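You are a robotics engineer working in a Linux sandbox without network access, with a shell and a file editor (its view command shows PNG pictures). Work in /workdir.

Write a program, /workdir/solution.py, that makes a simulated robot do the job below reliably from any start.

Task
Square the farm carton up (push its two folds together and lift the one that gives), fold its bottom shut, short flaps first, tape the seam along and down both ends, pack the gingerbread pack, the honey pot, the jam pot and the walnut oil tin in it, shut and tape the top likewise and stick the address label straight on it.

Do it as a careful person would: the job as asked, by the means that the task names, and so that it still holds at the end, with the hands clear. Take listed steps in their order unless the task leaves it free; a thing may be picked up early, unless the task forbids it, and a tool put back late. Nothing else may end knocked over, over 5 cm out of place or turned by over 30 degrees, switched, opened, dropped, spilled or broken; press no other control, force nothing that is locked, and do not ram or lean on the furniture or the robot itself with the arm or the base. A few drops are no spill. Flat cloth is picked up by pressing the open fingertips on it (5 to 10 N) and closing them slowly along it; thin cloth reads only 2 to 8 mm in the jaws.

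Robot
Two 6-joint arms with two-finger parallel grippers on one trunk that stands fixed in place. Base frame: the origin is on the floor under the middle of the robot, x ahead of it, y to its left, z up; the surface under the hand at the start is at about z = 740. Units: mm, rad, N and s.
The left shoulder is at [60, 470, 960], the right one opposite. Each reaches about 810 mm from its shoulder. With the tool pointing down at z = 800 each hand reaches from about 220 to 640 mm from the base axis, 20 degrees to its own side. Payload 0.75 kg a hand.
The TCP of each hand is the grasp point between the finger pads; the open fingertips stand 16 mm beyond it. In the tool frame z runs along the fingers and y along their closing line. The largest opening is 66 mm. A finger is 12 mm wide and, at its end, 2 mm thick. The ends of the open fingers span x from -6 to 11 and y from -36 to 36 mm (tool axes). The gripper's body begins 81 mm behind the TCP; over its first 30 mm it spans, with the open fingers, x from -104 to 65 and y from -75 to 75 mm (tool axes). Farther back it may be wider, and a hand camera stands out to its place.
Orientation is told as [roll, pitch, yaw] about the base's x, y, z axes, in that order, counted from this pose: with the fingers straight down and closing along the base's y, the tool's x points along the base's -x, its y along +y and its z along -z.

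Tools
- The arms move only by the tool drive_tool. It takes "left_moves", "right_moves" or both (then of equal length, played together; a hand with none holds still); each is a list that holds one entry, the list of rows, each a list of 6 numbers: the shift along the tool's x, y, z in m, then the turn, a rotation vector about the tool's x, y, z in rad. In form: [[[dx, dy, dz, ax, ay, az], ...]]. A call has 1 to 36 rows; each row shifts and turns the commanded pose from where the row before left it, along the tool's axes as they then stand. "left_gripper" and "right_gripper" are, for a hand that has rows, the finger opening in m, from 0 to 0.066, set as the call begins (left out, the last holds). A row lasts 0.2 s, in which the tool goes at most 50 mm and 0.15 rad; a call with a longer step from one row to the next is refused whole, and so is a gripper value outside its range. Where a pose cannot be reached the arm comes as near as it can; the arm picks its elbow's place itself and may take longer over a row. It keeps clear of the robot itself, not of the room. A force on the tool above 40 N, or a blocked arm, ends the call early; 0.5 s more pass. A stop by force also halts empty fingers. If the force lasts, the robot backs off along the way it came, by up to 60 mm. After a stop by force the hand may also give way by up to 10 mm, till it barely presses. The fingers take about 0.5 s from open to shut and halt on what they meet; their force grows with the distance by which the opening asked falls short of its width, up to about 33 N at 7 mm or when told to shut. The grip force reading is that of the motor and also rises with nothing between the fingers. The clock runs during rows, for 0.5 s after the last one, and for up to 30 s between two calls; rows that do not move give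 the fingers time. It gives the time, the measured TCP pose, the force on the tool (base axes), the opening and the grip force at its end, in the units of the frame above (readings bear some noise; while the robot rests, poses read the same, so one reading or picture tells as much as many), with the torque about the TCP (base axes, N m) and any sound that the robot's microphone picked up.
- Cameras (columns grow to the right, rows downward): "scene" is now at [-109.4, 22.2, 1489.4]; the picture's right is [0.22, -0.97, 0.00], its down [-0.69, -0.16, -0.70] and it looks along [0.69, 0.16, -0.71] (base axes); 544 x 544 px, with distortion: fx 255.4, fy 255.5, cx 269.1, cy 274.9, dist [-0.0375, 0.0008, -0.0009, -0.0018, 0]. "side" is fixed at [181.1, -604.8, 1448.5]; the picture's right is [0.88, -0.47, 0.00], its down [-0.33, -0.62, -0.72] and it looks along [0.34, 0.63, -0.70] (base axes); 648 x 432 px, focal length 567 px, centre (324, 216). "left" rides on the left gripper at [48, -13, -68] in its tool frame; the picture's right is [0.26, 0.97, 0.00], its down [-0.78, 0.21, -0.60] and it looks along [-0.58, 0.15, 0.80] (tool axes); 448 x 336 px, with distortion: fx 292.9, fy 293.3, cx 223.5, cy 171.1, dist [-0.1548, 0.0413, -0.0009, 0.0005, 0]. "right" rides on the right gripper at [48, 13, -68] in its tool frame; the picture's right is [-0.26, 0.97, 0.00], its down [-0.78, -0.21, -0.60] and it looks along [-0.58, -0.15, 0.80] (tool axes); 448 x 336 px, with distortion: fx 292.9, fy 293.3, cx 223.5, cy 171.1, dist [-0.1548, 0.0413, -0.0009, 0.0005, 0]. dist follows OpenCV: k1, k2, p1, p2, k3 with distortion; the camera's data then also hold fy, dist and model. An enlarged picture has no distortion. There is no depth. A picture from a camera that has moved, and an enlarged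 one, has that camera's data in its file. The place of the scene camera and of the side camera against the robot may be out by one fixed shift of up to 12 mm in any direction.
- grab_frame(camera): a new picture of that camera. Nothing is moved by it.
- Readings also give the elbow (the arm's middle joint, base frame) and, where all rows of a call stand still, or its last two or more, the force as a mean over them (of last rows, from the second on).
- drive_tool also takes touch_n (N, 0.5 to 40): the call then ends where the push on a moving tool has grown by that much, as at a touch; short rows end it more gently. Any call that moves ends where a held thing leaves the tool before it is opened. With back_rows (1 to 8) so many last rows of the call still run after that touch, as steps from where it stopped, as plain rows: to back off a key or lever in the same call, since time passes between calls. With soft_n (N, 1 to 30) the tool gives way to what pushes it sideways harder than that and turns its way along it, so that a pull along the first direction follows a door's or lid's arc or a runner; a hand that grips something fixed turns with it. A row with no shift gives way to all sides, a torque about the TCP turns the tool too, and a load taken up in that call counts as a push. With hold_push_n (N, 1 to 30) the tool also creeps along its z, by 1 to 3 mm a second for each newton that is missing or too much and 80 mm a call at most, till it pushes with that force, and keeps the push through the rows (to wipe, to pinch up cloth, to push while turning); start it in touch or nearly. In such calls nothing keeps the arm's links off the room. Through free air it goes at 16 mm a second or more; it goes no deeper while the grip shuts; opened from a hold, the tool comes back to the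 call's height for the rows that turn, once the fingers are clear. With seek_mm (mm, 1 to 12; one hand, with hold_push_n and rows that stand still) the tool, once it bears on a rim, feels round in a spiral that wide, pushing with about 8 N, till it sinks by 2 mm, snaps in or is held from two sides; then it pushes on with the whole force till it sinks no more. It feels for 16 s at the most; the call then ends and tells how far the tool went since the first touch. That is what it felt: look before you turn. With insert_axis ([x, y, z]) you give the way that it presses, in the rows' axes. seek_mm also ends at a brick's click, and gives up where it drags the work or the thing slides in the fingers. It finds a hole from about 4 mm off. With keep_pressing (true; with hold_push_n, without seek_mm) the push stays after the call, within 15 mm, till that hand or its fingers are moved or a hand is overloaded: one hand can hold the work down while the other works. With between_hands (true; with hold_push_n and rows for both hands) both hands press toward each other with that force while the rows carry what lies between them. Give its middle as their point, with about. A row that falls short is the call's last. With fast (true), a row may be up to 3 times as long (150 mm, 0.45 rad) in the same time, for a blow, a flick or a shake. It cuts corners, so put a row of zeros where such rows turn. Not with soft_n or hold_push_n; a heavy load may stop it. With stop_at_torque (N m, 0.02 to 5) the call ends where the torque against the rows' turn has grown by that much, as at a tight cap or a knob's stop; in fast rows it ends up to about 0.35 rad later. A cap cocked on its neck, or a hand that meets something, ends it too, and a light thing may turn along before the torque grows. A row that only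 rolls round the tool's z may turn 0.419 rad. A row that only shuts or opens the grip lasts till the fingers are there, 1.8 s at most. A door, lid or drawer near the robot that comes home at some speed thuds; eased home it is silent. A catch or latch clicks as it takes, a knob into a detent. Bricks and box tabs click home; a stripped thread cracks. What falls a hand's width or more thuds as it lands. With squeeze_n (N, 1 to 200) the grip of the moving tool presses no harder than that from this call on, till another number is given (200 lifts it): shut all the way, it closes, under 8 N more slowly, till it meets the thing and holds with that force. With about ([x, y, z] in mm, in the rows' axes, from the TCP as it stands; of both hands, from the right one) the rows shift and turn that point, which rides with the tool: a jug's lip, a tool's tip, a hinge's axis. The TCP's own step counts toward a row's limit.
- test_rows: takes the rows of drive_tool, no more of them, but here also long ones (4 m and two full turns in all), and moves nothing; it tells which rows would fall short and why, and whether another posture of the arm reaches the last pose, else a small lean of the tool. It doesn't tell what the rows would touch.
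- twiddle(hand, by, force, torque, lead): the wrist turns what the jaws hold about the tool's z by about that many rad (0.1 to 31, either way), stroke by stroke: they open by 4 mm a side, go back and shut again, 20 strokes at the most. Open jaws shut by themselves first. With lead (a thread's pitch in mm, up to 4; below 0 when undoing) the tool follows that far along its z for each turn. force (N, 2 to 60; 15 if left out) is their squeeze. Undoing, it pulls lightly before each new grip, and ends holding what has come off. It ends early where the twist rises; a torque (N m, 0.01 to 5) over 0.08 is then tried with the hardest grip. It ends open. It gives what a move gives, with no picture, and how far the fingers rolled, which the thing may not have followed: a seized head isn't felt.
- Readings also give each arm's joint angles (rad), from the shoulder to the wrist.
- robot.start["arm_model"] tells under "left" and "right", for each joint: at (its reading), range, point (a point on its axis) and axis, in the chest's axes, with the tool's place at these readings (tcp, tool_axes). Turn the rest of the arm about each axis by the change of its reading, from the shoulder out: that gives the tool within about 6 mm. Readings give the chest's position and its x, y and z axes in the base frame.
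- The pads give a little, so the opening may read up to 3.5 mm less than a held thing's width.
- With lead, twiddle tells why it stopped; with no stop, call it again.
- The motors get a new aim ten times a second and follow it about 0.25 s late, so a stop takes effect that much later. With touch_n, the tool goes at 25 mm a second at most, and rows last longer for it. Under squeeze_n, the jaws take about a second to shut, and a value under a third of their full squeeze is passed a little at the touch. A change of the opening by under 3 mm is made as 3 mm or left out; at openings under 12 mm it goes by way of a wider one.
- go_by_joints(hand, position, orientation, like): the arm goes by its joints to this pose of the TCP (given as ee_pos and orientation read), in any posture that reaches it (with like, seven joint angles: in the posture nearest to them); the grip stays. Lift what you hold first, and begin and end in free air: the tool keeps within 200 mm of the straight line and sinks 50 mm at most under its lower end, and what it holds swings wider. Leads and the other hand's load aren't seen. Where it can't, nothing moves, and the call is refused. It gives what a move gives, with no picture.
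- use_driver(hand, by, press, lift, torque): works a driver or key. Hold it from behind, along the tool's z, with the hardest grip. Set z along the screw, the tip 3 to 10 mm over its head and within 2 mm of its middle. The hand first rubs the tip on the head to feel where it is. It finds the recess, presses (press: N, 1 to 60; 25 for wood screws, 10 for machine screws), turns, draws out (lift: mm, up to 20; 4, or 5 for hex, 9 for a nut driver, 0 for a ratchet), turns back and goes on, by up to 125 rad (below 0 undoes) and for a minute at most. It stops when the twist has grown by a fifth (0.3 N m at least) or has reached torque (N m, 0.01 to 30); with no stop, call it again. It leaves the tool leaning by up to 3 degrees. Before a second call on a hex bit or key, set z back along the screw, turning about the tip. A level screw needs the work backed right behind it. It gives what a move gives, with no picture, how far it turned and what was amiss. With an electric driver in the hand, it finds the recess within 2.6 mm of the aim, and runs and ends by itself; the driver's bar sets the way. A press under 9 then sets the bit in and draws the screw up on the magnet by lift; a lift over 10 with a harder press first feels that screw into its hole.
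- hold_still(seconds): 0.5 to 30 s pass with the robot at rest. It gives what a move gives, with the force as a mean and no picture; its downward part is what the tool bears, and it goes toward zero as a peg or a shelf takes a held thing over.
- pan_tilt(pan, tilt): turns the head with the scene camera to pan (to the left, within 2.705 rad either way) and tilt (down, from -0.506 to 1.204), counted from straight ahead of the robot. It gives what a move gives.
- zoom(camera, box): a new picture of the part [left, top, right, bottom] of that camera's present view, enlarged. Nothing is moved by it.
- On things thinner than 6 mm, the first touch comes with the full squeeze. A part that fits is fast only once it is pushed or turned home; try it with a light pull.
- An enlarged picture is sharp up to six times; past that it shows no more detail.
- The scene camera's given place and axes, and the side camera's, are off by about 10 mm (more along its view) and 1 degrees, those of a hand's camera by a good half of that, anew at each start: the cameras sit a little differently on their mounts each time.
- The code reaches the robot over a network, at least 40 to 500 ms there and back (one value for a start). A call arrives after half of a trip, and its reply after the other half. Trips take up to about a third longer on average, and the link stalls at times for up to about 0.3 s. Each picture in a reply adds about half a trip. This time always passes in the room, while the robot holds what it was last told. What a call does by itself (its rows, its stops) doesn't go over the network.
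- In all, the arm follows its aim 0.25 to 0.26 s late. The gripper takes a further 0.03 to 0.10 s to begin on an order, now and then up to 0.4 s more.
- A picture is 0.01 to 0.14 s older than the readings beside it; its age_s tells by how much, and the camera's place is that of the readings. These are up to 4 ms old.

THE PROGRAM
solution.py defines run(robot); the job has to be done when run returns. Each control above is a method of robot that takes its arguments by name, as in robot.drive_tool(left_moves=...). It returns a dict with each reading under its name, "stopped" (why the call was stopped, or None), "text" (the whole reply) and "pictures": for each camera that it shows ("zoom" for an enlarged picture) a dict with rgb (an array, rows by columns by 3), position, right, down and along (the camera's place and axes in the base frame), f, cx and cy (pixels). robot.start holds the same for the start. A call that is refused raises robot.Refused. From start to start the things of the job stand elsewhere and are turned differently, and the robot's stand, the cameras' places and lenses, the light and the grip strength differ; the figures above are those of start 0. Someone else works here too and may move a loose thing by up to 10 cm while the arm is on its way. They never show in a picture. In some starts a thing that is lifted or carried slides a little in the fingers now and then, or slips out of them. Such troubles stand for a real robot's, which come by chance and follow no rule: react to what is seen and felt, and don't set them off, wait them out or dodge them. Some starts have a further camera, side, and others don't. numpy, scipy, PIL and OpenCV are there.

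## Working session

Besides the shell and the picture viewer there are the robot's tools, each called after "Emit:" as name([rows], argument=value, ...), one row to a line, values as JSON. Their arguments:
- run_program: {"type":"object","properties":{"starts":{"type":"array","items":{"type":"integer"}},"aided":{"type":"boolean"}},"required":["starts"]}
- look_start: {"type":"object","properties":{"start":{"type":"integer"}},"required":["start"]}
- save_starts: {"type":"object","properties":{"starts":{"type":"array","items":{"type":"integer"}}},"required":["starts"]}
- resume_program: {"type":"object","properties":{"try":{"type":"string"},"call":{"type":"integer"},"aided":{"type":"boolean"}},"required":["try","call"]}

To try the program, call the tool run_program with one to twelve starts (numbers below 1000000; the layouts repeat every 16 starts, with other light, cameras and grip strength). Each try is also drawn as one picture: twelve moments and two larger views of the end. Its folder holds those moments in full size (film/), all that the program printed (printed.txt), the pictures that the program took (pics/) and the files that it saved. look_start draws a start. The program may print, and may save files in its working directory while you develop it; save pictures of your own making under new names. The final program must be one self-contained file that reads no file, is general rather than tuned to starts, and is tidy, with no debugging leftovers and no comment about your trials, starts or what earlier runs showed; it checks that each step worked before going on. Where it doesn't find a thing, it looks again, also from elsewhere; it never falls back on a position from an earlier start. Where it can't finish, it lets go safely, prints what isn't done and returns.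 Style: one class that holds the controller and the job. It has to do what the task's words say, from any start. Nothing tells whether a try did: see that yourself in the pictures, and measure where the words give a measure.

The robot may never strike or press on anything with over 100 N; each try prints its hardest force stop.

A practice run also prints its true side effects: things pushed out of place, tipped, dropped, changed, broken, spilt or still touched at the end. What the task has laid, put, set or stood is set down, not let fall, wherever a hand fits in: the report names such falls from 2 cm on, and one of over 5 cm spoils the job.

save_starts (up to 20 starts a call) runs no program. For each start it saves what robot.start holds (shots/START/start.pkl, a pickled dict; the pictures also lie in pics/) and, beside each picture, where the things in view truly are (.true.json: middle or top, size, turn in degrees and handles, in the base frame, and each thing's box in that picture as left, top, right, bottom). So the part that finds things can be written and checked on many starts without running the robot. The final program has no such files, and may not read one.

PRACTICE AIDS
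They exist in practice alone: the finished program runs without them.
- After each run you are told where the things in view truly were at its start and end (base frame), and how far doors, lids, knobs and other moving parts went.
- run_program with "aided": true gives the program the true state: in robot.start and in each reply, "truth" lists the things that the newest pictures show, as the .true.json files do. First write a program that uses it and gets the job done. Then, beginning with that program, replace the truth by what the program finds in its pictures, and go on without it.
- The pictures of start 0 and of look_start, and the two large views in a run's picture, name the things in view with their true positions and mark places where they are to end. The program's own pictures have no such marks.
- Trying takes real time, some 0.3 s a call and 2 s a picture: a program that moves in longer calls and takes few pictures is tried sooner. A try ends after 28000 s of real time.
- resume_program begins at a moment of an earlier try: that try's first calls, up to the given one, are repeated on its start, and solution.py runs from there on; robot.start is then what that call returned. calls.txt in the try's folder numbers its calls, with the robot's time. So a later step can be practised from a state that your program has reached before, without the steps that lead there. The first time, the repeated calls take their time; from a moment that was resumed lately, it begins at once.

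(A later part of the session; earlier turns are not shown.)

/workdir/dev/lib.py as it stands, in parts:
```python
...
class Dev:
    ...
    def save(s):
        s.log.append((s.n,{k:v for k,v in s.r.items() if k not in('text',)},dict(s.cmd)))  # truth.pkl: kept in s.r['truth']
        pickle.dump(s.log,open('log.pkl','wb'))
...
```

Emit:
run_program(starts=[104,105,106,107,108,109,110,111], aided=true)

```text
start 104: the program ran to its end; ended at 939 s after 550 calls; force stops 0; side effects: none; picture: runs/158_start104/film.png
truly, at the start (base frame, mm): farm carton middle [450.0, -40.0, 742.0], turned -90.0 degrees; gingerbread pack middle [372.0, 336.0, 761.0], turned 129.0 degrees; farm carton inside top [400.0, -40.0, 823.0], turned -90.0 degrees; honey pot middle [328.0, -372.0, 769.0], turned -177.0 degrees; jam pot middle [514.0, -386.0, 769.0], turned -32.0 degrees; walnut oil tin middle [431.0, 117.0, 774.0], turned 152.0 degrees; address label middle [548.0, 200.0, 815.0], turned -90.0 degrees; farm carton back bottom flap middle [354.0, -200.0, 751.0], turned to 0.0 degrees (shut 90.0, open 0.0); farm carton right bottom flap middle [358.0, -230.0, 745.0], turned to -0.0 degrees (shut 90.0, open 0.0); farm carton front bottom flap middle [354.0, -40.0, 742.0], turned to 0.0 degrees (shut 90.0, open 0.0); farm carton back wall middle [450.0, -200.0, 751.0], turned to 178.0 degrees (shut 90.0, open 0.0); farm carton left bottom flap middle [358.0, -10.0, 748.0], turned to 0.0 degrees (shut 90.0, open 0.0); farm carton right wall middle [450.0, -230.0, 745.0], turned to 2.0 degrees (shut 90.0, open 0.0); farm carton left wall middle [450.0, -10.0, 748.0], turned to 2.0 degrees (shut 90.0, open 0.0); farm carton back top flap middle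 [546.0, -200.0, 751.0], turned to 0.0 degrees (shut 90.0, open 0.0); farm carton right top flap middle [542.0, -230.0, 745.0], turned to -0.0 degrees (shut 90.0, open 0.0)
truly, at the end (base frame, mm): farm carton middle [343.0, -86.0, 797.0], turned 171.0 degrees; gingerbread pack middle [406.0, -17.0, 768.0], turned 81.0 degrees; farm carton inside top [355.0, -5.0, 748.0], turned 171.0 degrees; honey pot middle [351.0, 24.0, 772.0], turned -170.0 degrees; jam pot middle [344.0, -36.0, 772.0], turned -25.0 degrees; walnut oil tin middle [285.0, 3.0, 782.0], turned 171.0 degrees; address label middle [355.0, 31.0, 855.0], turned -98.0 degrees; red tape gun middle [474.0, -513.0, 769.0], turned 3.0 degrees
truly, parts that move: farm carton back bottom flap turns from 90 (shut) to 0 (open) degrees: 0 at the start, -14.9 to 90.3 on the way, 90 at the end; farm carton right bottom flap turns from 90 (shut) to 0 (open) degrees: -0 at the start, -0.2 to 114.5 on the way, 89.7 at the end; farm carton front bottom flap turns from 90 (shut) to 0 (open) degrees: 0 at the start, -7.6 to 90.3 on the way, 90 at the end; farm carton back wall turns from 90 (shut) to 0 (open) degrees: 178 at the start, 48 to 178 on the way, 92.2 at the end; farm carton left bottom flap turns from 90 (shut) to 0 (open) degrees: 0 at the start, 0 to 112.3 on the way, 89.7 at the end; farm carton right wall turns from 90 (shut) to 0 (open) degrees: 2 at the start, 2 to 132 on the way, 87.8 at the end; farm carton left wall turns from 90 (shut) to 0 (open) degrees: 2 at the start, 2 to 132 on the way, 87.8 at the end; farm carton back top flap turns from 90 (shut) to 0 (open) degrees: 0 at the start, -96.3 to 90.3 on the way, 90.3 at the end
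== cal 60   pry 136 164 (369,-28,-1) 8.8 True (9)
== squared 173 == folded 238  R(-128,-11,-45)== taped 311 297:snap
== over 338   still 351 gingerbread pack 0.98 0 False
  jump 355 gingerbread pack (379,359,136) (389,439,135)
== packed 422  R(-123,-8,-47)== taped2 501 487:snap  plan (-15, 30, 0)  label (5,1) 0.0  label (3,1) 0.2 == label 548
      ('(343,-86,797)', 171.0, 90)

start 105: the program ran to its end; ended at 939 s after 521 calls; force stops 0; side effects: none; picture: runs/158_start105/film.png
truly, at the start (base frame, mm): farm carton middle [438.0, 39.0, 742.0], turned -104.0 degrees; gingerbread pack middle [307.0, 352.0, 761.0], turned -106.0 degrees; farm carton inside top [390.0, 50.0, 823.0], turned -104.0 degrees; honey pot middle [291.0, -316.0, 769.0], turned -117.0 degrees; jam pot middle [568.0, -313.0, 769.0], turned -39.0 degrees; walnut oil tin middle [287.0, 227.0, 774.0], turned 71.0 degrees; address label middle [447.0, 257.0, 815.0], turned -76.0 degrees; farm carton back bottom flap middle [307.0, -94.0, 751.0], turned to 0.0 degrees (shut 90.0, open 0.0); farm carton right bottom flap middle [303.0, -124.0, 745.0], turned to -0.0 degrees (shut 90.0, open 0.0); farm carton back wall middle [400.0, -117.0, 751.0], turned to 178.0 degrees (shut 90.0, open 0.0); farm carton right wall middle [393.0, -146.0, 745.0], turned to 2.0 degrees (shut 90.0, open 0.0); label feeder middle [479.0, 265.0, 777.0], turned -76.0 degrees; farm carton back top flap middle [494.0, -140.0, 751.0], turned to 0.0 degrees (shut 90.0, open 0.0); farm carton right top flap middle [483.0, -168.0, 745.0], turned to -0.0 degrees (shut 90.0, open 0.0); farm carton front bottom flap middle [345.0, 62.0, 742.0], turned to 0.0 degrees (shut 90.0, open 0.0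); farm carton left bottom flap middle [356.0, 90.0, 748.0], turned to 0.0 degrees (shut 90.0, open 0.0)
truly, at the end (base frame, mm): farm carton middle [355.0, -84.0, 797.0], turned 172.0 degrees; gingerbread pack middle [427.0, -11.0, 768.0], turned -100.0 degrees; farm carton inside top [367.0, -3.0, 748.0], turned 172.0 degrees; honey pot middle [367.0, 25.0, 772.0], turned -110.0 degrees; jam pot middle [362.0, -33.0, 772.0], turned -43.0 degrees; walnut oil tin middle [301.0, 6.0, 782.0], turned -9.0 degrees; address label middle [369.0, 35.0, 855.0], turned -99.0 degrees; red tape gun middle [471.0, -487.0, 769.0], turned -10.0 degrees; label feeder middle [479.0, 265.0, 777.0], turned -76.0 degrees
truly, parts that move: farm carton back bottom flap turns from 90 (shut) to 0 (open) degrees: 0 at the start, -11.2 to 90.3 on the way, 90 at the end; farm carton right bottom flap turns from 90 (shut) to 0 (open) degrees: -0 at the start, -0.2 to 117 on the way, 89.7 at the end; farm carton back wall turns from 90 (shut) to 0 (open) degrees: 178 at the start, 46.7 to 178 on the way, 92.2 at the end; farm carton right wall turns from 90 (shut) to 0 (open) degrees: 2 at the start, 2 to 133.3 on the way, 87.8 at the end; farm carton back top flap turns from 90 (shut) to 0 (open) degrees: 0 at the start, -99.1 to 90.3 on the way, 90.3 at the end; farm carton right top flap turns from 90 (shut) to 0 (open) degrees: -0 at the start, -0 to 112.7 on the way, 90 at the end; farm carton front bottom flap turns from 90 (shut) to 0 (open) degrees: 0 at the start, -9.2 to 90.3 on the way, 90 at the end; farm carton left bottom flap turns from 90 (shut) to 0 (open) degrees: 0 at the start, 0 to 115.5 on the way, 89.7 at the end
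== cal 60   pry 118 147 (385,-37,1) 8.8 True (10)
== squared 156 == folded 221  R(-124,-6,-40)== taped 293 279:snap
== over 320 == packed 396  R(-124,6,-40)== taped2 472 458:snap  plan (-15, 30, 0)  label (2,1) -1.1  label (1,1) -0.9 == label 519
      ('(355,-84,797)', 172.0, 90)

start 106: the program ran to its end; ended at 935 s after 530 calls; force stops 0; side effects: none; picture: runs/158_start106/film.png
truly, at the start (base frame, mm): farm carton middle [274.0, -55.0, 742.0], turned -68.0 degrees; gingerbread pack middle [279.0, 168.0, 761.0], turned 160.0 degrees; farm carton inside top [228.0, -74.0, 823.0], turned -68.0 degrees; honey pot middle [214.0, -417.0, 769.0], turned 2.0 degrees; jam pot middle [308.0, -416.0, 769.0], turned -97.0 degrees; walnut oil tin middle [340.0, 261.0, 774.0], turned 65.0 degrees; address label middle [539.0, 67.0, 815.0], turned -81.0 degrees; farm carton left top flap middle [348.0, 8.0, 748.0], turned to 0.0 degrees (shut 90.0, open 0.0); farm carton front top flap middle [363.0, -18.0, 742.0], turned to 0.0 degrees (shut 90.0, open 0.0); farm carton left wall middle [262.0, -27.0, 748.0], turned to 2.0 degrees (shut 90.0, open 0.0); label feeder middle [572.0, 72.0, 777.0], turned -81.0 degrees; farm carton left bottom flap middle [177.0, -62.0, 748.0], turned to 0.0 degrees (shut 90.0, open 0.0); farm carton back wall middle [334.0, -203.0, 751.0], turned to 178.0 degrees (shut 90.0, open 0.0); farm carton back top flap middle [424.0, -166.0, 751.0], turned to 0.0 degrees (shut 90.0, open 0.0); farm carton back bottom flap middle [245.0, -239.0, 751.0], turned to 0.0 degrees (shut 90.0, open 0.0); farm carton front bottom flap middle [185.0, -91.0, 742.0], turned to 0.0 degrees (shut 90.0, open 0.0)
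truly, at the end (base frame, mm): farm carton middle [351.0, -187.0, 797.0], turned 169.0 degrees; gingerbread pack middle [427.0, -117.0, 768.0], turned -101.0 degrees; farm carton inside top [367.0, -106.0, 748.0], turned 169.0 degrees; honey pot middle [370.0, -78.0, 772.0], turned -98.0 degrees; jam pot middle [361.0, -138.0, 772.0], turned -93.0 degrees; walnut oil tin middle [302.0, -95.0, 782.0], turned -11.0 degrees; address label middle [370.0, -71.0, 855.0], turned -102.0 degrees; red tape gun middle [434.0, -584.0, 769.0], turned -12.0 degrees; farm carton front top flap middle [359.0, -147.0, 853.0], turned to 89.9 degrees (shut 90.0, open 0.0)
truly, parts that move: farm carton left top flap turns from 90 (shut) to 0 (open) degrees: 0 at the start, 0 to 114.5 on the way, 90 at the end; farm carton front top flap turns from 90 (shut) to 0 (open) degrees: 0 at the start, -100 to 90.3 on the way, 89.9 at the end; farm carton left wall turns from 90 (shut) to 0 (open) degrees: 2 at the start, 2 to 133.8 on the way, 87.8 at the end; farm carton left bottom flap turns from 90 (shut) to 0 (open) degrees: 0 at the start, 0 to 115.8 on the way, 89.7 at the end; farm carton back wall turns from 90 (shut) to 0 (open) degrees: 178 at the start, 46.2 to 178 on the way, 92.2 at the end; farm carton back top flap turns from 90 (shut) to 0 (open) degrees: 0 at the start, -98.3 to 90.3 on the way, 90.3 at the end; farm carton back bottom flap turns from 90 (shut) to 0 (open) degrees: 0 at the start, -10.7 to 90.3 on the way, 90 at the end; farm carton front bottom flap turns from 90 (shut) to 0 (open) degrees: 0 at the start, -9.1 to 90.3 on the way, 90 at the end
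== cal 60   pry 116 144 (336,-44,5) 8.8 True (14)
== squared 153 == folded 218  R(-125,-2,-45)== taped 285 271:snap
== over 314 == packed 390  R(-122,0,-36)== taped2 471 455:snapr 457:snap  plan (-15, 30, 105)  label (1,-1) -1.5  label (1,3) -2.3 == label 528
     ft=90 ('(351,-187,797)', 169.0, 90)

start 107: the program ran to its end; ended at 922 s after 529 calls; force stops 0; side effects: none; picture: runs/158_start107/film.png
truly, at the start (base frame, mm): gingerbread pack middle [387.0, 260.0, 761.0], turned 153.0 degrees; farm carton inside top [262.0, 49.0, 823.0], turned -99.0 degrees; honey pot middle [315.0, -330.0, 769.0], turned -44.0 degrees; jam pot middle [462.0, -335.0, 769.0], turned -163.0 degrees; walnut oil tin middle [571.0, 112.0, 774.0], turned 166.0 degrees; address label middle [525.0, 265.0, 815.0], turned -120.0 degrees; farm carton back wall middle [287.0, -117.0, 751.0], turned to 178.0 degrees (shut 90.0, open 0.0); farm carton left wall middle [315.0, 71.0, 748.0], turned to 2.0 degrees (shut 90.0, open 0.0); farm carton back bottom flap middle [191.0, -102.0, 751.0], turned to 0.0 degrees (shut 90.0, open 0.0); farm carton back top flap middle [382.0, -131.0, 751.0], turned to 0.0 degrees (shut 90.0, open 0.0); farm carton left bottom flap middle [224.0, 85.0, 748.0], turned to 0.0 degrees (shut 90.0, open 0.0); farm carton left top flap middle [407.0, 57.0, 748.0], turned to 0.0 degrees (shut 90.0, open 0.0); farm carton front bottom flap middle [216.0, 56.0, 742.0], turned to 0.0 degrees (shut 90.0, open 0.0); farm carton front top flap middle [406.0, 27.0, 742.0], turned to 0.0 degrees (shut 90.0, open 0.0); label feeder middle [553.0, 248.0, 777.0], turned -120.0 degrees
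truly, at the end (base frame, mm): farm carton middle [345.0, -88.0, 797.0], turned 172.0 degrees; gingerbread pack middle [413.0, -19.0, 768.0], turned 81.0 degrees; walnut oil tin middle [291.0, 3.0, 782.0], turned 172.0 degrees; address label middle [499.0, 289.0, 788.0], turned -120.0 degrees; red tape gun middle [365.0, -472.0, 769.0], turned -9.0 degrees
truly, parts that move: farm carton back wall turns from 90 (shut) to 0 (open) degrees: 178 at the start, 46.1 to 178 on the way, 92.2 at the end; farm carton left wall turns from 90 (shut) to 0 (open) degrees: 2 at the start, 2 to 133.9 on the way, 87.8 at the end; farm carton back bottom flap turns from 90 (shut) to 0 (open) degrees: 0 at the start, -10.5 to 90.3 on the way, 90 at the end; farm carton back top flap turns from 90 (shut) to 0 (open) degrees: 0 at the start, -96.6 to 90.3 on the way, 90.3 at the end; farm carton left bottom flap turns from 90 (shut) to 0 (open) degrees: 0 at the start, 0 to 115.2 on the way, 89.7 at the end; farm carton left top flap turns from 90 (shut) to 0 (open) degrees: 0 at the start, 0 to 112.5 on the way, 90 at the end; farm carton front bottom flap turns from 90 (shut) to 0 (open) degrees: 0 at the start, -8.6 to 90.3 on the way, 90 at the end; farm carton front top flap turns from 90 (shut) to 0 (open) degrees: 0 at the start, -99.1 to 90.3 on the way, 90.1 at the end
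== cal 60   pry 134 161 (349,28,4) 8.8 True (12)
== squared 170 == folded 235  R(-134,-4,-54)== taped 309 295:snap
== over 336   #369 run/run/steps/pack_all/pack/pick/pick STOPPED in row 6 (right hand): the held thing left the tool; the commanded pose is now the
== packed 423  R(-125,-3,-50)== taped2 501 487:snap  plan (-15, 30, 0) FAILED Failed label the label isn't seen on the carton ['<lambda>', 'stick_label', '<lambda>', 'see_label', 'see_label']
#526 l p(330,471,1131) e(0,1,1) r(0,0,0) F(-2,-1,-4) w15.9
#526 r p(329,-471,1130) e(-1,-1,0) r(0,0,0) F(7,1,3) w0.0
      ('(345,-88,797)', 172.0, 90)

start 108: the program ran to its end; ended at 974 s after 571 calls; force stops 0; side effects: none; picture: runs/158_start108/film.png
truly, at the start (base frame, mm): farm carton middle [400.0, -40.0, 742.0], turned -90.0 degrees; gingerbread pack middle [360.0, 322.0, 761.0], turned -69.0 degrees; farm carton inside top [350.0, -40.0, 823.0], turned -90.0 degrees; honey pot middle [310.0, -380.0, 769.0], turned -90.0 degrees; jam pot middle [384.0, -382.0, 769.0], turned -62.0 degrees; walnut oil tin middle [252.0, 181.0, 774.0], turned 102.0 degrees; address label middle [498.0, 200.0, 815.0], turned -90.0 degrees; farm carton back wall middle [400.0, -200.0, 751.0], turned to 178.0 degrees (shut 90.0, open 0.0); farm carton back bottom flap middle [304.0, -200.0, 751.0], turned to 0.0 degrees (shut 90.0, open 0.0); farm carton left bottom flap middle [308.0, -10.0, 748.0], turned to 0.0 degrees (shut 90.0, open 0.0); farm carton left wall middle [400.0, -10.0, 748.0], turned to 2.0 degrees (shut 90.0, open 0.0); label feeder middle [531.0, 200.0, 777.0], turned -90.0 degrees; farm carton back top flap middle [496.0, -200.0, 751.0], turned to 0.0 degrees (shut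 90.0, open 0.0); farm carton front bottom flap middle [304.0, -40.0, 742.0], turned to 0.0 degrees (shut 90.0, open 0.0); farm carton left top flap middle [492.0, -10.0, 748.0], turned to 0.0 degrees (shut 90.0, open 0.0); farm carton front top flap middle [496.0, -40.0, 742.0], turned to 0.0 degrees (shut 90.0, open 0.0)
truly, at the end (base frame, mm): farm carton middle [348.0, -87.0, 797.0], turned 173.0 degrees; gingerbread pack middle [424.0, -13.0, 768.0], turned -98.0 degrees; farm carton inside top [358.0, -6.0, 748.0], turned 173.0 degrees; honey pot middle [364.0, 20.0, 772.0], turned -97.0 degrees; jam pot middle [358.0, -38.0, 772.0], turned -54.0 degrees; walnut oil tin middle [297.0, 1.0, 782.0], turned -8.0 degrees; address label middle [362.0, 29.0, 855.0], turned -98.0 degrees; red tape gun middle [426.0, -516.0, 769.0], turned 0.0 degrees
truly, parts that move: farm carton back wall turns from 90 (shut) to 0 (open) degrees: 178 at the start, 46.7 to 178 on the way, 89.5 at the end; farm carton back bottom flap turns from 90 (shut) to 0 (open) degrees: 0 at the start, -10.3 to 90.3 on the way, 90 at the end; farm carton left bottom flap turns from 90 (shut) to 0 (open) degrees: 0 at the start, 0 to 116.1 on the way, 89.7 at the end; farm carton left wall turns from 90 (shut) to 0 (open) degrees: 2 at the start, 2 to 133.3 on the way, 90.5 at the end; farm carton back top flap turns from 90 (shut) to 0 (open) degrees: 0 at the start, -97.5 to 90.3 on the way, 90.3 at the end; farm carton front bottom flap turns from 90 (shut) to 0 (open) degrees: 0 at the start, -9.1 to 90.3 on the way, 90 at the end; farm carton left top flap turns from 90 (shut) to 0 (open) degrees: 0 at the start, 0 to 113.6 on the way, 90 at the end; farm carton front top flap turns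 from 90 (shut) to 0 (open) degrees: 0 at the start, -99.8 to 90.3 on the way, 89.9 at the end
== cal 60   pry 166 195 (386,-80,-4) 8.8 True (12)
== squared 204 == folded 269  R(-120,4,-37)== taped 339 325:snap
== over 366 == packed 442  R(-122,-5,-41)== taped2 522 508:snap  plan (-15, 30, 0)  label (1,-1) -0.9  label (0,-1) -1.2 == label 569
      ('(348,-87,797)', 173.0, 90)

start 109: the program ran to its end; ended at 1169 s after 533 calls; force stops 0; side effects: none; picture: runs/158_start109/film.png
truly, at the start (base frame, mm): gingerbread pack middle [252.0, 254.0, 761.0], turned -9.0 degrees; farm carton inside top [255.0, 34.0, 823.0], turned -79.0 degrees; honey pot middle [326.0, -258.0, 769.0], turned -73.0 degrees; jam pot middle [480.0, -259.0, 769.0], turned -63.0 degrees; walnut oil tin middle [340.0, 421.0, 774.0], turned -41.0 degrees; address label middle [520.0, 270.0, 815.0], turned -67.0 degrees; farm carton back wall middle [336.0, -113.0, 751.0], turned to 178.0 degrees (shut 90.0, open 0.0); farm carton back top flap middle [430.0, -94.0, 751.0], turned to 0.0 degrees (shut 90.0, open 0.0); farm carton back bottom flap middle [241.0, -132.0, 751.0], turned to 0.0 degrees (shut 90.0, open 0.0); farm carton front top flap middle [398.0, 63.0, 742.0], turned to 0.0 degrees (shut 90.0, open 0.0); farm carton left wall middle [298.0, 73.0, 748.0], turned to 2.0 degrees (shut 90.0, open 0.0); farm carton left top flap middle [389.0, 92.0, 748.0], turned to 0.0 degrees (shut 90.0, open 0.0); farm carton front bottom flap middle [210.0, 25.0, 742.0], turned to 0.0 degrees (shut 90.0, open 0.0); farm carton left bottom flap middle [207.0, 55.0, 748.0], turned to 0.0 degrees (shut 90.0, open 0.0); leaflet middle [676.0, -96.0, 873.0],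 turned -75.0 degrees; label feeder middle [550.0, 283.0, 777.0], turned -67.0 degrees
truly, at the end (base frame, mm): farm carton middle [346.0, -85.0, 797.0], turned 172.0 degrees; gingerbread pack middle [420.0, -10.0, 768.0], turned 80.0 degrees; farm carton inside top [358.0, -4.0, 748.0], turned 172.0 degrees; honey pot middle [362.0, 23.0, 772.0], turned -69.0 degrees; jam pot middle [354.0, -34.0, 772.0], turned -37.0 degrees; walnut oil tin middle [298.0, 5.0, 782.0], turned -8.0 degrees; address label middle [366.0, 34.0, 855.0], turned -97.0 degrees; red tape gun middle [462.0, -419.0, 769.0], turned 2.0 degrees
truly, parts that move: farm carton back wall turns from 90 (shut) to 0 (open) degrees: 178 at the start, 46.4 to 178 on the way, 91.1 at the end; farm carton back top flap turns from 90 (shut) to 0 (open) degrees: 0 at the start, -100.1 to 90.3 on the way, 90.3 at the end; farm carton back bottom flap turns from 90 (shut) to 0 (open) degrees: 0 at the start, -11.6 to 90.3 on the way, 90 at the end; farm carton front top flap turns from 90 (shut) to 0 (open) degrees: 0 at the start, -99.6 to 90.3 on the way, 89.9 at the end; farm carton left wall turns from 90 (shut) to 0 (open) degrees: 2 at the start, 2 to 133.6 on the way, 88.9 at the end; farm carton left top flap turns from 90 (shut) to 0 (open) degrees: 0 at the start, 0 to 113.8 on the way, 90 at the end; farm carton front bottom flap turns from 90 (shut) to 0 (open) degrees: 0 at the start, -9.1 to 90.3 on the way, 90 at the end; farm carton left bottom flap turns from 90 (shut) to 0 (open) degrees: 0 at the start, 0 to 116 on the way, 89.7 at the end
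== cal 60   pry 115 142 (385,-9,0) 8.8 True (9)
== squared 151 == folded 216  R(-121,-16,-33) g282(-174,-16)(5,-8)== taped 292 278:snap
== over 319 == packed 395  R(-120,1,-32)== taped2 484 468:snapr 470:snap  plan (-15, 30, 0)  label (7,1) 0.4  label (7,1) 0.7 == label 531
      ('(346,-85,797)', 172.0, 90)

start 110: the program ran to its end; ended at 1248 s after 608 calls; force stops 0; side effects: none; picture: runs/158_start110/film.png
truly, at the start (base frame, mm): farm carton middle [473.0, -89.0, 742.0], turned -88.0 degrees; gingerbread pack middle [352.0, 246.0, 761.0], turned -10.0 degrees; farm carton inside top [424.0, -91.0, 823.0], turned -88.0 degrees; honey pot middle [360.0, -451.0, 769.0], turned -60.0 degrees; jam pot middle [452.0, -416.0, 769.0], turned -36.0 degrees; walnut oil tin middle [383.0, 86.0, 774.0], turned -2.0 degrees; address label middle [634.0, 120.0, 815.0], turned -64.0 degrees; farm carton back bottom flap middle [384.0, -253.0, 751.0], turned to 0.0 degrees (shut 90.0, open 0.0); farm carton right bottom flap middle [389.0, -283.0, 745.0], turned to -0.0 degrees (shut 90.0, open 0.0); farm carton back wall middle [480.0, -249.0, 751.0], turned to 178.0 degrees (shut 90.0, open 0.0); farm carton front bottom flap middle [377.0, -93.0, 742.0], turned to 0.0 degrees (shut 90.0, open 0.0); farm carton left bottom flap middle [380.0, -63.0, 748.0], turned to 0.0 degrees (shut 90.0, open 0.0); farm carton left wall middle [472.0, -59.0, 748.0], turned to 2.0 degrees (shut 90.0, open 0.0); farm carton back top flap middle [576.0, -245.0, 751.0], turned to 0.0 degrees (shut 90.0, open 0.0); farm carton front top flap middle [570.0, -85.0, 742.0], turned to 0.0 degrees (shut 90.0, open 0.0); farm carton left top flap middle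 [565.0, -55.0, 748.0], turned to 0.0 degrees (shut 90.0, open 0.0)
truly, at the end (base frame, mm): farm carton middle [358.0, -153.0, 797.0], turned 170.0 degrees; gingerbread pack middle [433.0, -83.0, 768.0], turned 79.0 degrees; farm carton inside top [372.0, -72.0, 748.0], turned 170.0 degrees; honey pot middle [378.0, -40.0, 772.0], turned -57.0 degrees; jam pot middle [367.0, -102.0, 772.0], turned -30.0 degrees; walnut oil tin middle [309.0, -60.0, 782.0], turned -10.0 degrees; address label middle [372.0, -33.0, 855.0], turned -102.0 degrees; red tape gun middle [532.0, -611.0, 769.0], turned -11.0 degrees
truly, parts that move: farm carton back bottom flap turns from 90 (shut) to 0 (open) degrees: 0 at the start, -11.1 to 90.3 on the way, 90 at the end; farm carton right bottom flap turns from 90 (shut) to 0 (open) degrees: -0 at the start, -0 to 118.8 on the way, 89.7 at the end; farm carton back wall turns from 90 (shut) to 0 (open) degrees: 178 at the start, 46.6 to 178 on the way, 91.4 at the end; farm carton front bottom flap turns from 90 (shut) to 0 (open) degrees: 0 at the start, -8.6 to 90.3 on the way, 90 at the end; farm carton left bottom flap turns from 90 (shut) to 0 (open) degrees: 0 at the start, 0 to 115.8 on the way, 89.7 at the end; farm carton left wall turns from 90 (shut) to 0 (open) degrees: 2 at the start, 2 to 133.4 on the way, 88.6 at the end; farm carton back top flap turns from 90 (shut) to 0 (open) degrees: 0 at the start, -101.6 to 90.3 on the way, 90.3 at the end; farm carton front top flap turns from 90 (shut) to 0 (open) degrees: 0 at the start, -99.8 to 90.3 on the way, 89.9 at the end
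== cal 60   still 68 gingerbread pack 0.98 70 False
  jump 74 gingerbread pack (354,244,-9) (369,338,171)
  #81 square_up/make_room/move_aside/pick/pick STOPPED in row 7 (left hand): the held thing left the tool; the commanded pose is now the 
  pry 157 181 (397,-1,0) 8.8 True (11)
== squared 190 == folded 255  g281(-175,-11)(16,-1) g284(-177,-11)(14,-2) R(-122,0,-40)== taped 343 329:snap
== over 370 == packed 446  g481(-175,-11)(16,-1) g484(-176,-10)(15,-2) R(-124,-11,-42)== taped2 549 535:snap  plan (-15, 30, 70)  label (0,2) -2.2  label (-1,6) -2.2 == label 606
      ('(358,-153,797)', 170.0, 90)

start 111: the program ran to its end; ended at 184 s after 133 calls; force stops 0; side effects: fp jam was dropped, not set down; jam pot was let fall 6 cm into its place; picture: runs/158_start111/film.png
truly, at the start (base frame, mm): farm carton middle [333.0, 18.0, 742.0], turned -95.0 degrees; gingerbread pack middle [268.0, 350.0, 761.0], turned -80.0 degrees; farm carton inside top [283.0, 22.0, 823.0], turned -95.0 degrees; honey pot middle [379.0, -346.0, 769.0], turned -155.0 degrees; jam pot middle [284.0, -328.0, 769.0], turned 17.0 degrees; walnut oil tin middle [287.0, 206.0, 774.0], turned -134.0 degrees; address label middle [475.0, 212.0, 815.0], turned -90.0 degrees; label feeder middle [508.0, 212.0, 777.0], turned -90.0 degrees; farm carton left wall middle [336.0, 48.0, 748.0], turned to 2.0 degrees (shut 90.0, open 0.0); farm carton back wall middle [319.0, -141.0, 751.0], turned to 178.0 degrees (shut 90.0, open 0.0); farm carton left top flap middle [428.0, 40.0, 748.0], turned to 0.0 degrees (shut 90.0, open 0.0); farm carton back top flap middle [415.0, -150.0, 751.0], turned to 0.0 degrees (shut 90.0, open 0.0); farm carton right wall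 middle [316.0, -172.0, 745.0], turned to 2.0 degrees (shut 90.0, open 0.0); farm carton left bottom flap middle [243.0, 56.0, 748.0], turned to 0.0 degrees (shut 90.0, open 0.0); farm carton back bottom flap middle [223.0, -133.0, 751.0], turned to 0.0 degrees (shut 90.0, open 0.0); farm carton right top flap middle [408.0, -180.0, 745.0], turned to -0.0 degrees (shut 90.0, open 0.0)
truly, at the end (base frame, mm): farm carton middle [333.0, 18.0, 742.0], turned -95.0 degrees; gingerbread pack middle [268.0, 350.0, 761.0], turned -80.0 degrees; farm carton inside top [283.0, 22.0, 823.0], turned -95.0 degrees; honey pot middle [422.0, -343.0, 769.0], turned -154.0 degrees; jam pot middle [305.0, -381.0, 765.0], turned 10.0 degrees; walnut oil tin middle [361.0, 322.0, 774.0], turned -135.0 degrees; address label middle [475.0, 212.0, 815.0], turned -90.0 degrees; red tape gun middle [459.0, -469.0, 769.0], turned -4.0 degrees
truly, parts that move: farm carton left wall turns from 90 (shut) to 0 (open) degrees: 2 at the start, 2 to 2 on the way, 2 at the end; farm carton back wall turns from 90 (shut) to 0 (open) degrees: 178 at the start, 178 to 178 on the way, 178 at the end; farm carton left top flap turns from 90 (shut) to 0 (open) degrees: 0 at the start, 0 to 0 on the way, 0 at the end; farm carton back top flap turns from 90 (shut) to 0 (open) degrees: 0 at the start, 0 to 0 on the way, 0 at the end; farm carton right wall turns from 90 (shut) to 0 (open) degrees: 2 at the start, 2 to 2 on the way, 2 at the end; farm carton left bottom flap turns from 90 (shut) to 0 (open) degrees: 0 at the start, 0 to 0 on the way, 0 at the end; farm carton back bottom flap turns from 90 (shut) to 0 (open) degrees: 0 at the start, 0 to 0 on the way, 0 at the end; farm carton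 right top flap turns from 90 (shut) to 0 (open) degrees: -0 at the start, -0 to -0 on the way, -0 at the end
== cal 60   #103 square_up/make_room/move_aside/pick/pick STOPPED in row 7 (right hand): the held thing left the tool; the commanded pose is now the
FAILED Failed squared the jam pot can't be found ['square_up', 'make_room', 'move_aside', 'pick', 'pick', 'find', 'find']
#130 l p(330,472,1130) e(0,2,0) r(0,0,0) F(5,0,2) w65.9
#130 r p(331,-470,1130) e(1,0,0) r(0,0,0) F(8,0,6) w65.9
      ('(333,18,742)', -95.0, 0)
```

```bash
cd /workdir; python tmp/f.py 158_start107 take_label | cut -c1-110; ls runs/158_start107/pics | grep png | tail -9 | tr '\n' ' '; ls runs/158_start111/pics | grep png | tail -32 | tr '\n' ' '; cat sol/c_find.py; sed -n 100,135p sol/a_head.py
```

```text
158_start107

 505 l tip(470,300,815) e(0,-1,0) F(-5,2,5)
 506 l tip(487,283,819) e(0,-1,-2) F(-1,2,-7)
 507 l tip(489,282,823) e(3,-2,2) F(2,1,-7)
 508 l tip(472,298,845) e(-1,1,-2) F(6,-1,-6)
 509 l tip(453,318,898) e(-1,1,-2) F(7,-1,-6)
 510 l tip(335,30,960) e(-1,0,0) F(-2,9,0)
553_zoom.png 554_zoom.png 555_zoom.png 563_zoom.png 564_zoom.png 579_zoom.png 580_scene.png 581_zoom.png 582_side.png 073_scene.png 074_zoom.png 075_zoom.png 076_zoom.png 078_zoom.png 082_zoom.png 083_zoom.png 096_zoom.png 097_zoom.png 098_zoom.png 102_zoom.png 103_zoom.png 115_zoom.png 116_zoom.png 117_zoom.png 121_zoom.png 122_zoom.png 131_zoom.png 132_zoom.png 133_zoom.png 134_zoom.png 138_left.png 139_zoom.png 143_left.png 144_zoom.png 149_right.png 150_zoom.png 154_right.png 155_zoom.png 158_scene.png 159_zoom.png 160_side.png 

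# Ranges of hue, saturation and brightness, all against the table's grey.
COLOURS = {
    "grey": [(-180, 180, 0, 0.16, 0.68, 1.4)],
    "white": [(-180, 180, 0, 0.2, 1.45, 9)],
    "dark": [(-180, 180, 0, 0.3, 0, 0.66)],
    "card": [(48, 70, 0.26, 0.64, 0.4, 1.7)],
    "shaded card": [(40, 72, 0.3, 0.75, 0.12, 0.4)],
    "tape": [(42, 70, 0.7, 9, 0.4, 9)],
    "orange": [(25, 48, 0.25, 9, 0.4, 9), (48, 56, 0.6, 9, 0.4, 9), (56, 62, 0.6, 9, 1.42, 9)],
    "yellow": [(73, 92, 0.55, 9, 0.95, 9)],
    "purple": [(-60, -22, 0.35, 9, 0.45, 9)],
    "green": [(98, 170, 0.13, 9, 0.2, 1.3)],
    "ink": [(78, 170, 0.15, 9, 0.3, 1.3)],
    "red": [(-8, 24, 0.6, 9, 0.4, 9)],
}

# How things are told: the colour, the parts that have it, and the turn after which they look the same.
LOOKS = {
    "gingerbread pack": ("orange", shape(block(-59, 59, -23, 23, 0, 43)), 180),
    "walnut oil tin": ("green", shape(block(-22.5, 22.5, -13.7, 13.7, 1, 60)), 180),
    "honey pot": ("yellow", shape(drum(0, 0, 24.4, 48, 58)), 0),
    "jam pot": ("purple", shape(drum(0, 0, 24.4, 48, 58)), 0),
    "tape gun": ("red", shape(drum(35, 11, 37.5, 56, 56), block(-151, -26, -25, -3, 11, 47)), 360),
    "label": ("white", shape(rectangle(-50, 50, -32, 32, 75)), 180),
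    "poster": ("white", shape(apply(turn("y", -63.5), rectangle(0, 302, -210, 210, 0))), 360),
    "flat carton": ("card", shape(block(-136, 136, -190, 190, 0, 10)), 180),
}

# What tells the two ways round apart: the feeder behind the label, the print on the carton's long wall.
MARKS = {"label": (("dark",), shape(block(-26, 92, -60, 60, 0, 75))),
         "flat carton": (("ink", "red"), shape(rectangle(-50, 50, -180, -10, 10)))}


def tint(picture):
    """The picture as hue, saturation and brightness."""
    if "tint" not in picture:
        red, green, blue = np.log(picture["rgb"] + 0.02).transpose(2, 0, 1)
        picture["tint"] = np.dstack([np.degrees(np.arctan2(green - blue, red - green)),
                                     np.hypot(green - blue, red - green), picture["rgb"].max(2)])
    return picture["tint"]


def coloured(picture, *names):
    return np.any([cv2.inRange(tint(picture), span[::2], span[1::2]) for name in names for span in COLOURS[name]], 0)


def evidence_for(picture, own):
    """For each pixel: 1 where it is the thing's own, -1 on the table or the poster, a little less than 0 elsewhere."""
    against = np.where(coloured(picture, "grey", "white"), -1.0, np.where(coloured(picture, "dark"), 0.0, -0.3))
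    return cv2.GaussianBlur(np.where(own, 1.0, against).astype(np.float32), (0, 0), 1.5)


def fit_shape(picture, evidence, parts_of, start, steps, rounds=(1, 0.3)):
    """The numbers near `start` for which the parts cover the most evidence, and how much they cover."""
    def loss(scaled):
        mask = paint(picture, parts_of(scaled * steps))
        return -cv2.mean(evidence, mask)[0] * cv2.countNonZero(mask)

    scaled = np.divide(start, steps)
    for size in rounds:
        simplex = np.vstack([scaled, scaled + size * np.eye(len(steps))])
        best = minimize(loss, scaled, method="Nelder-Mead",
                        options={"initial_simplex": simplex, "xatol": size / 25, "fatol": np.inf})
        scaled = best.x
    return scaled * steps, -best.fun


def agreement(picture, own, parts):
    """How well the parts and the coloured patches that they touch match, from 0 to 1; dark pixels may hide them."""
    mask = paint(picture, parts) > 0
    patches = cv2.connectedComponents(np.uint8(own))[1]
    counts = np.bincount(patches[mask & own], minlength=patches.max() + 1)
    touched = (counts > 0.1 * counts.sum())[patches]
    hidden = mask & ~own & coloured(picture, "dark")
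    return (mask & own).sum() / max(1, ((mask | touched) & ~hidden).sum() + 0.25 * hidden.sum())


def own_pixels(picture, colour, largest=np.inf):
    """The patches of that colour, each filled out to its hull, so that the print on them is included."""
    size = int(picture["f"] / 200) | 1
    own = cv2.medianBlur(np.uint8(coloured(picture, colour)), 5)
    own = cv2.morphologyEx(own, cv2.MORPH_CLOSE, np.ones((size, size)))
    for contour in cv2.findContours(own, cv2.RETR_EXTERNAL, cv2.CHAIN_APPROX_SIMPLE)[0]:
        if cv2.contourArea(contour) < largest:
            cv2.fillConvexPoly(own, cv2.convexHull(contour), 1)
    return own > 0


def find_thing(picture, name, near=None):
    """The thing's pose on the table and how well it matches; the search starts at `near` or at each patch."""
    colour, parts, period = LOOKS[name]
    middle = parts[0].mean(0)
    own = own_pixels(picture, colour, 3 * (np.ptp(parts[0], axis=0).max() * picture["f"] / 750) ** 2)
    starts = []
    if near is None:
        _, _, stats, centres = cv2.connectedComponentsWithStats(np.uint8(own))
        for area, centre in zip(stats[1:, 4], on_level(picture, centres[1:], TABLE + middle[2])):
            expected = paint(picture, parts[:1] - middle + centre).sum()
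            if 150 < centre[0] < 950 and abs(centre[1]) < 750 and 0.25 * expected < area < 2.5 * expected:
                starts += [[place(*centre[:2], TABLE, yaw) @ shift(*-middle[:2]) for yaw in range(0, period or 1, 30)]]
    else:
        starts = [[near]]
    evidence, found = evidence_for(picture, own), []
    steps = np.array([np.ptp(parts[0], axis=0).max() / 10] * 2 + [10] * (period > 0))

    def parts_of(numbers):
        return apply(place(*numbers[:2], TABLE, *numbers[2:]), parts)

    for poses in starts:
        tries = [fit_shape(picture, evidence, parts_of, (*pose[:2, 3], yaw_of(pose))[:len(steps)], steps, (1,))
                 for pose in poses]
        numbers = fit_shape(picture, evidence, parts_of, max(tries, key=lambda fit: fit[1])[0], steps, (0.5, 0.15))[0]
        found.append((place(*numbers[:2], TABLE, *numbers[2:]), agreement(picture, own, parts_of(numbers))))
    pose, match = max(found, key=lambda fit: fit[1], default=(None, 0.0))
    if name in MARKS and match:
        colours, mark = MARKS[name]
        marked = coloured(picture, *colours)
        pose = max(pose, pose @ turn("z", 180), key=lambda way: marked[paint(picture, apply(way, mark)) > 0].sum())
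    return pose, match


def blend(a, b, share):
    """The pose that lies by this share of the way from a to b."""
    pose = shift(*(a[:3, 3] + share * (b[:3, 3] - a[:3, 3])))
    pose[:3, :3] = a[:3, :3] @ Rotation.from_rotvec(share * rotation_vector(inv(a) @ b)).as_matrix()
    return pose


inv = np.linalg.inv
DOWN = np.diag([-1.0, 1.0, -1.0, 1.0])      # fingers down, closing along y, TCP at the origin
TIP = DOWN @ shift(z=-16)                   # the same with the fingertips at the origin
GUN_ROLLER = shift(141, -50, 29)            # from the middle of the lying gun
GUN_GRIP = shift(-184, 33, -8) @ turn("y", -38) @ DOWN      # the hand on the lifted gun
LABEL_END = shift(-39, 0, 75)               # where the label is pinched, from the table under its middle

# Where the carton stands to have its bottom folded, to have it taped, to be turned over, and to be packed.
FOLD_SPOT, TAPE_SPOT = place(326, 0, TABLE, -90), place(345, -60, TABLE, -12)
TURN_SPOT, BOX_SPOT = place(410, -30), place(348, 6, TABLE, -10)

# The things to pack, in their order: the hand, the size, the squeeze (N), the hand's pitch and the place on the
# carton's floor. The hand is too wide to reach the far end upright, so the pack is set there on its near edge.
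GOODS = {
    "gingerbread pack": ("left", (120, 48, 42), 5, 0, shift(40, -3) @ turn("y", -20) @ shift(24) @ turn("z", 90)),
    "honey pot": ("right", (52, 52, 58), 200, 8, shift(2, 30) @ turn("z", -90)),
    "jam pot": ("right", (52, 52, 58), 200, -4, shift(2, -30) @ turn("z", -90)),
    "walnut oil tin": ("left", (48, 30, 69), 200, 25, shift(-64)),
}


def arm_frames(hand, joints):
    """The frames after each of the six joints, and the tool pose."""
    a = np.degrees(joints) * [-SIDE[hand], 1, 1, -SIDE[hand], 1, -SIDE[hand]]
    links = (shift(60, 470 * SIDE[hand], 960), shift(),
             shift(UPPER_ARM * np.sin(ELBOW_BEND), 0, UPPER_ARM * np.cos(ELBOW_BEND)),
             shift(z=FOREARM), shift(), shift())
```

```bash
cd /workdir && sed -n 1,150p sol/o_clear.py; sed -n 1,30p sol/d_room.py
```

```text
    def views(self):
        """Pictures of the table: the whole, its halves, and at last what the hands' cameras see of it."""
        yield self.look((430, -50, TABLE), 720)
        for y in (250, -300):
            yield self.look((430, y, TABLE), 430)
        for hand, y in itertools.product(SIDE, (150, 430)):
            yield self.look_from_hand(hand, SIDE[hand] * y)

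    def look_closely(self, name, pose):
        parts = apply(pose, LOOKS[name][1]).reshape(-1, 3)
        picture = self.look((parts.min(0) + parts.max(0)) / 2, 70 + 0.7 * np.ptp(parts, axis=0).max())
        return find_thing(picture, name, pose)

    def find(self, name, overview=None):
        """Where a thing is now. It is looked for where it last was, then all over the table."""
        def sightings():
            if name in self.things:
                yield self.look_closely(name, self.things[name])
            for picture in itertools.chain([overview] if overview else [], self.views()):
                pose, match = find_thing(picture, name)
                if match > 0.5:
                    yield self.look_closely(name, pose)
                if match > 0.8:
                    yield pose, match

        for pose, match in sightings():
            if match >= 0.75:
                self.things[name] = pose
                return pose
        raise Failed(f"the {name} can't be found")

    def lies_still(self, name):
        """Whether a thing is still where it was seen, now that a hand has come close to it."""
        pose, match = self.look_closely(name, self.things[name])
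        return match > 0.5 and distance(pose, self.things[name]) < (7 if name in GOODS else 12)

    def survey(self):
        overview = next(self.views())
        for name in LOOKS:
            self.find(name, overview)
        self.gun_home = self.things["tape gun"]

    def note_backdrop(self):
        """Notes what else has the carton's or the tape gun's colours: the poster's drawings, the floor."""
        picture = self.look((450, -40, 800), 480)
        flat = paint(picture, apply(self.things["flat carton"], shape(block(-146, 146, -200, 200, 0, 14))))
        alike = np.uint8(coloured(picture, "card", "shaded card", "tape", "red")) * (flat == 0)
        alike = cv2.dilate(cv2.morphologyEx(alike, cv2.MORPH_CLOSE, np.ones((3, 21))), np.ones((5, 5)))
        self.backdrop = dict(picture, alike=alike.astype(np.float32), rgb=None, tint=None)

    def obstacles(self, *but):
        return {name: pose for name, pose in self.things.items() if name in BULK and name not in but}

    def can_follow(self, hand, poses, near=USUAL_POSTURE):
        """Whether the hand can go through these poses, with something to spare in each joint."""
        joints = None
        for a, b in zip(poses, poses[1:] or poses):
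            for share in np.linspace(0, 1, 2 + int(np.linalg.norm(rotation_vector(inv(a) @ b)) / 0.3)):
                after = self.solve(hand, blend(a, b, share), near if joints is None else joints, 0.15)
                if after is None or after[2] < 0.5 or joints is not None and np.abs(after - joints).max() > 0.9:
                    return False
                joints = after
        return True

    # ---------------------------------------------------------------- making room

    def holds(self, name, pitches, any_side=False):
        """Ways to hold a thing from above, as tool poses in the thing's frame."""
        size = GOODS[name][1]
        step = 15 if size[0] == size[1] else 90 if any_side and size[0] < 55 else 180
        return [turn("z", yaw) @ shift(z=size[2] - 2) @ turn("y", pitch) @ DOWN @ shift(-2)
                for pitch in pitches for yaw in range(0, 360, step)]

    def grasp_room(self, name, grasp, box=None):
        """The room round the open hand on its way down to a grasp, or less than none if it can't get there."""
        if not self.can_follow(GOODS[name][0], [shift(z=HOVER) @ grasp, grasp]):
            return -np.inf
        others = self.obstacles(name) | ({} if box is None else {"open carton": box})
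        return gap(swept([grasp, shift(z=45) @ grasp], hand_points(66)), others)

    def pick(self, name, choose):
        """Lifts a thing by the hold that `choose` gives for its pose, and gives that hold."""
        hand, size, squeeze = GOODS[name][:3]
        for attempt in range(6):
            pose = self.find(name)
            hold = choose(pose)
            grasp = pose @ hold
            with suppress(Stopped):
                self.swing(hand, shift(z=HOVER) @ grasp, USUAL_POSTURE)
                self.move(**{hand: shift(z=55) @ grasp}, grip={hand: 66})
                if attempt > 2 or self.lies_still(name):
                    self.move(**{hand: grasp}, step=12)
                    self.move(**{hand: grasp}, grip={hand: 0}, wait=6, squeeze_n=squeeze)
                    if abs(self.width(hand) + 2 - size[int(abs(hold[1, 1]) > 0.7)]) < 7:
                        self.move(**{hand: [shift(z=45) @ grasp, shift(z=HOVER) @ grasp]}, step=22)
                        self.put_back[hand] = lambda: self.bring_back(hand, grasp)
                        return hold
            self.grip(**{hand: 66})
            self.rise(hand, grasp[2, 3] + HOVER)
            self.park(hand)
        raise Failed(f"the {name} can't be picked up")

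    def set_down(self, hand, grasp):
        self.move(**{hand: shift(z=14) @ grasp}, step=16)
        self.move(**{hand: shift(z=-3) @ grasp}, step=5, wait=1)
        if self.pose(hand)[2, 3] > grasp[2, 3] + 12:
            raise Stopped("something is in the way")
        self.put_back.pop(hand, None)
        self.move(**{hand: grasp}, grip={hand: min(66, self.width(hand) + 12)}, wait=3, squeeze_n=200)

    def bring_back(self, hand, grasp):
        if self.holds_something(hand):
            self.rise(hand, CARRY)
            self.move(**{hand: at_height(grasp, CARRY)})
            self.set_down(hand, grasp)

    def move_aside(self, name, keep_clear):
        """Sets a thing down where it is out of the way and within easy reach."""
        hand, size = GOODS[name][:2]
        picture, others = next(self.views()), self.obstacles(name)
        bare = coloured(picture, "grey") | (paint(picture, apply(self.things[name], shape(block(*BULK[name][0])))) > 0)
        body, chosen = lattice(*BULK[name][0]), []

        def is_free(spot):
            return (gap(keep_clear, {name: spot}) > 12 and gap(apply(spot, body), others) > 14
                    and bare[paint(picture, apply(spot, shape(drum(0, 0, size[0] / 2 + 10, 0, 0)))) > 0].mean() > 0.8
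                    and self.packing_holds(name, spot, BOX_SPOT, 15))

        def cost(spot, pose):
            return (distance(spot, pose) + distance(spot, place(340, SIDE[hand] * 330))
                    + abs(wrap(yaw_of(spot) - yaw_of(pose))) / 3 + 10 * max(0, 30 - gap(apply(spot, body), others))
                    + 20 * max(0, 17 - gap(keep_clear, {name: spot})))

        def choose(pose):
            yaws = range(0, 360, 45) if size[0] != size[1] else [yaw_of(pose)]
            spots = [place(x, SIDE[hand] * y, TABLE, yaw)
                     for x in range(300, 601, 20) for y in range(180, 661, 20) for yaw in yaws]
            spots.sort(key=lambda spot: cost(spot, pose))
            holds = [(self.grasp_room(name, pose @ hold), hold)
                     for hold in self.holds(name, (0, -15, 15, -30, 30, -45, 45), any_side=True)]
            holds = [hold for room, hold in holds if room >= min(15, max(room for room, _ in holds)) and room > -5]
            for spot in filter(is_free, spots) if holds else ():
                for hold in holds:
                    if (self.grasp_room(name, spot @ hold) > 10 and self.can_follow(
                            hand, [shift(z=HOVER) @ pose @ hold, shift(z=HOVER) @ spot @ hold])):
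                        chosen.append(spot)
                        return hold
            raise Failed(f"the {name} can't be moved aside")



# The room that things take up, as blocks about their poses on the table.
BULK = {name: [(-size[0] / 2, size[0] / 2, -size[1] / 2, size[1] / 2, -20, size[2])]
        for name, (_, size, *_) in GOODS.items()}
BULK.update({
    "tape gun": [(-153, -20, -30, 0, -20, 48), (-21, 91, -45, 66, -20, 58), (60, 155, -63, -20, -20, 58)],
    "label": [(-26, 92, -60, 60, -20, 75), (-50, 50, -32, 32, 70, 76)],
    "poster": [(max(0, z) / 2 - 4, 185, -210, 210, z - 20, z + 20) for z in range(0, 270, 20)],
    "carton": [(-LONG - 3, LONG + 3, -WIDE - 3, WIDE + 3, -20, WALL + 4)],
    "open carton": [(-LONG - 3, LONG + 3, -WIDE - 3, WIDE + 3, -20, WALL + FLAP),
                    (-LONG, LONG, -130, 130, WALL, WALL + 45)],
    "platform": [(-300, 180, -620, 620, 75, 93)],
})


def lattice(x0, x1, y0, y1, z0, z1, spacing=22):
    axes = [np.linspace(a, b, int(np.ceil((b - a) / spacing)) + 1) for a, b in ((x0, x1), (y0, y1), (z0, z1))]
    return np.stack(np.meshgrid(*axes), -1).reshape(-1, 3)


def hand_points(opening=0.0):
    """Points all over a hand, in the tool frame: the fingers, their rail, and the cameras on either side."""
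    fingers = [(x * (6 + 0.3 * back), side * (opening / 2 + 1 + y * 0.4 * back), 16 - back)
               for back in range(0, 80, 15) for x in (-1, 0, 1) for y in (0, 1) for side in (1, -1)]
    return np.concatenate([fingers, lattice(-20, 20, -77, 77, -103, -73), lattice(38, 66, -25, 25, -92, -62),
                           lattice(-115, -60, -22, 22, -142, -95)])


def gap(points, things):
```

```bash
cd /workdir && python - <<'E'
from PIL import Image
fs=['158_start107/pics/555_zoom','158_start107/pics/563_zoom','158_start107/pics/581_zoom','158_start111/pics/122_zoom','158_start111/pics/131_zoom','158_start111/pics/154_right']
ims=[Image.open(f'runs/{f}.png').convert('RGB') for f in fs]
ims=[i.resize((int(i.width*380/i.height),380)) for i in ims]
m=Image.new('RGB',(1270,760)); x=y=0
for k,i in enumerate(ims):
    if k==3: x=0;y+=380
    m.paste(i,(x,y)); x+=i.width
m.save('tmp/m.png')
E
```

```text
(no output)
```

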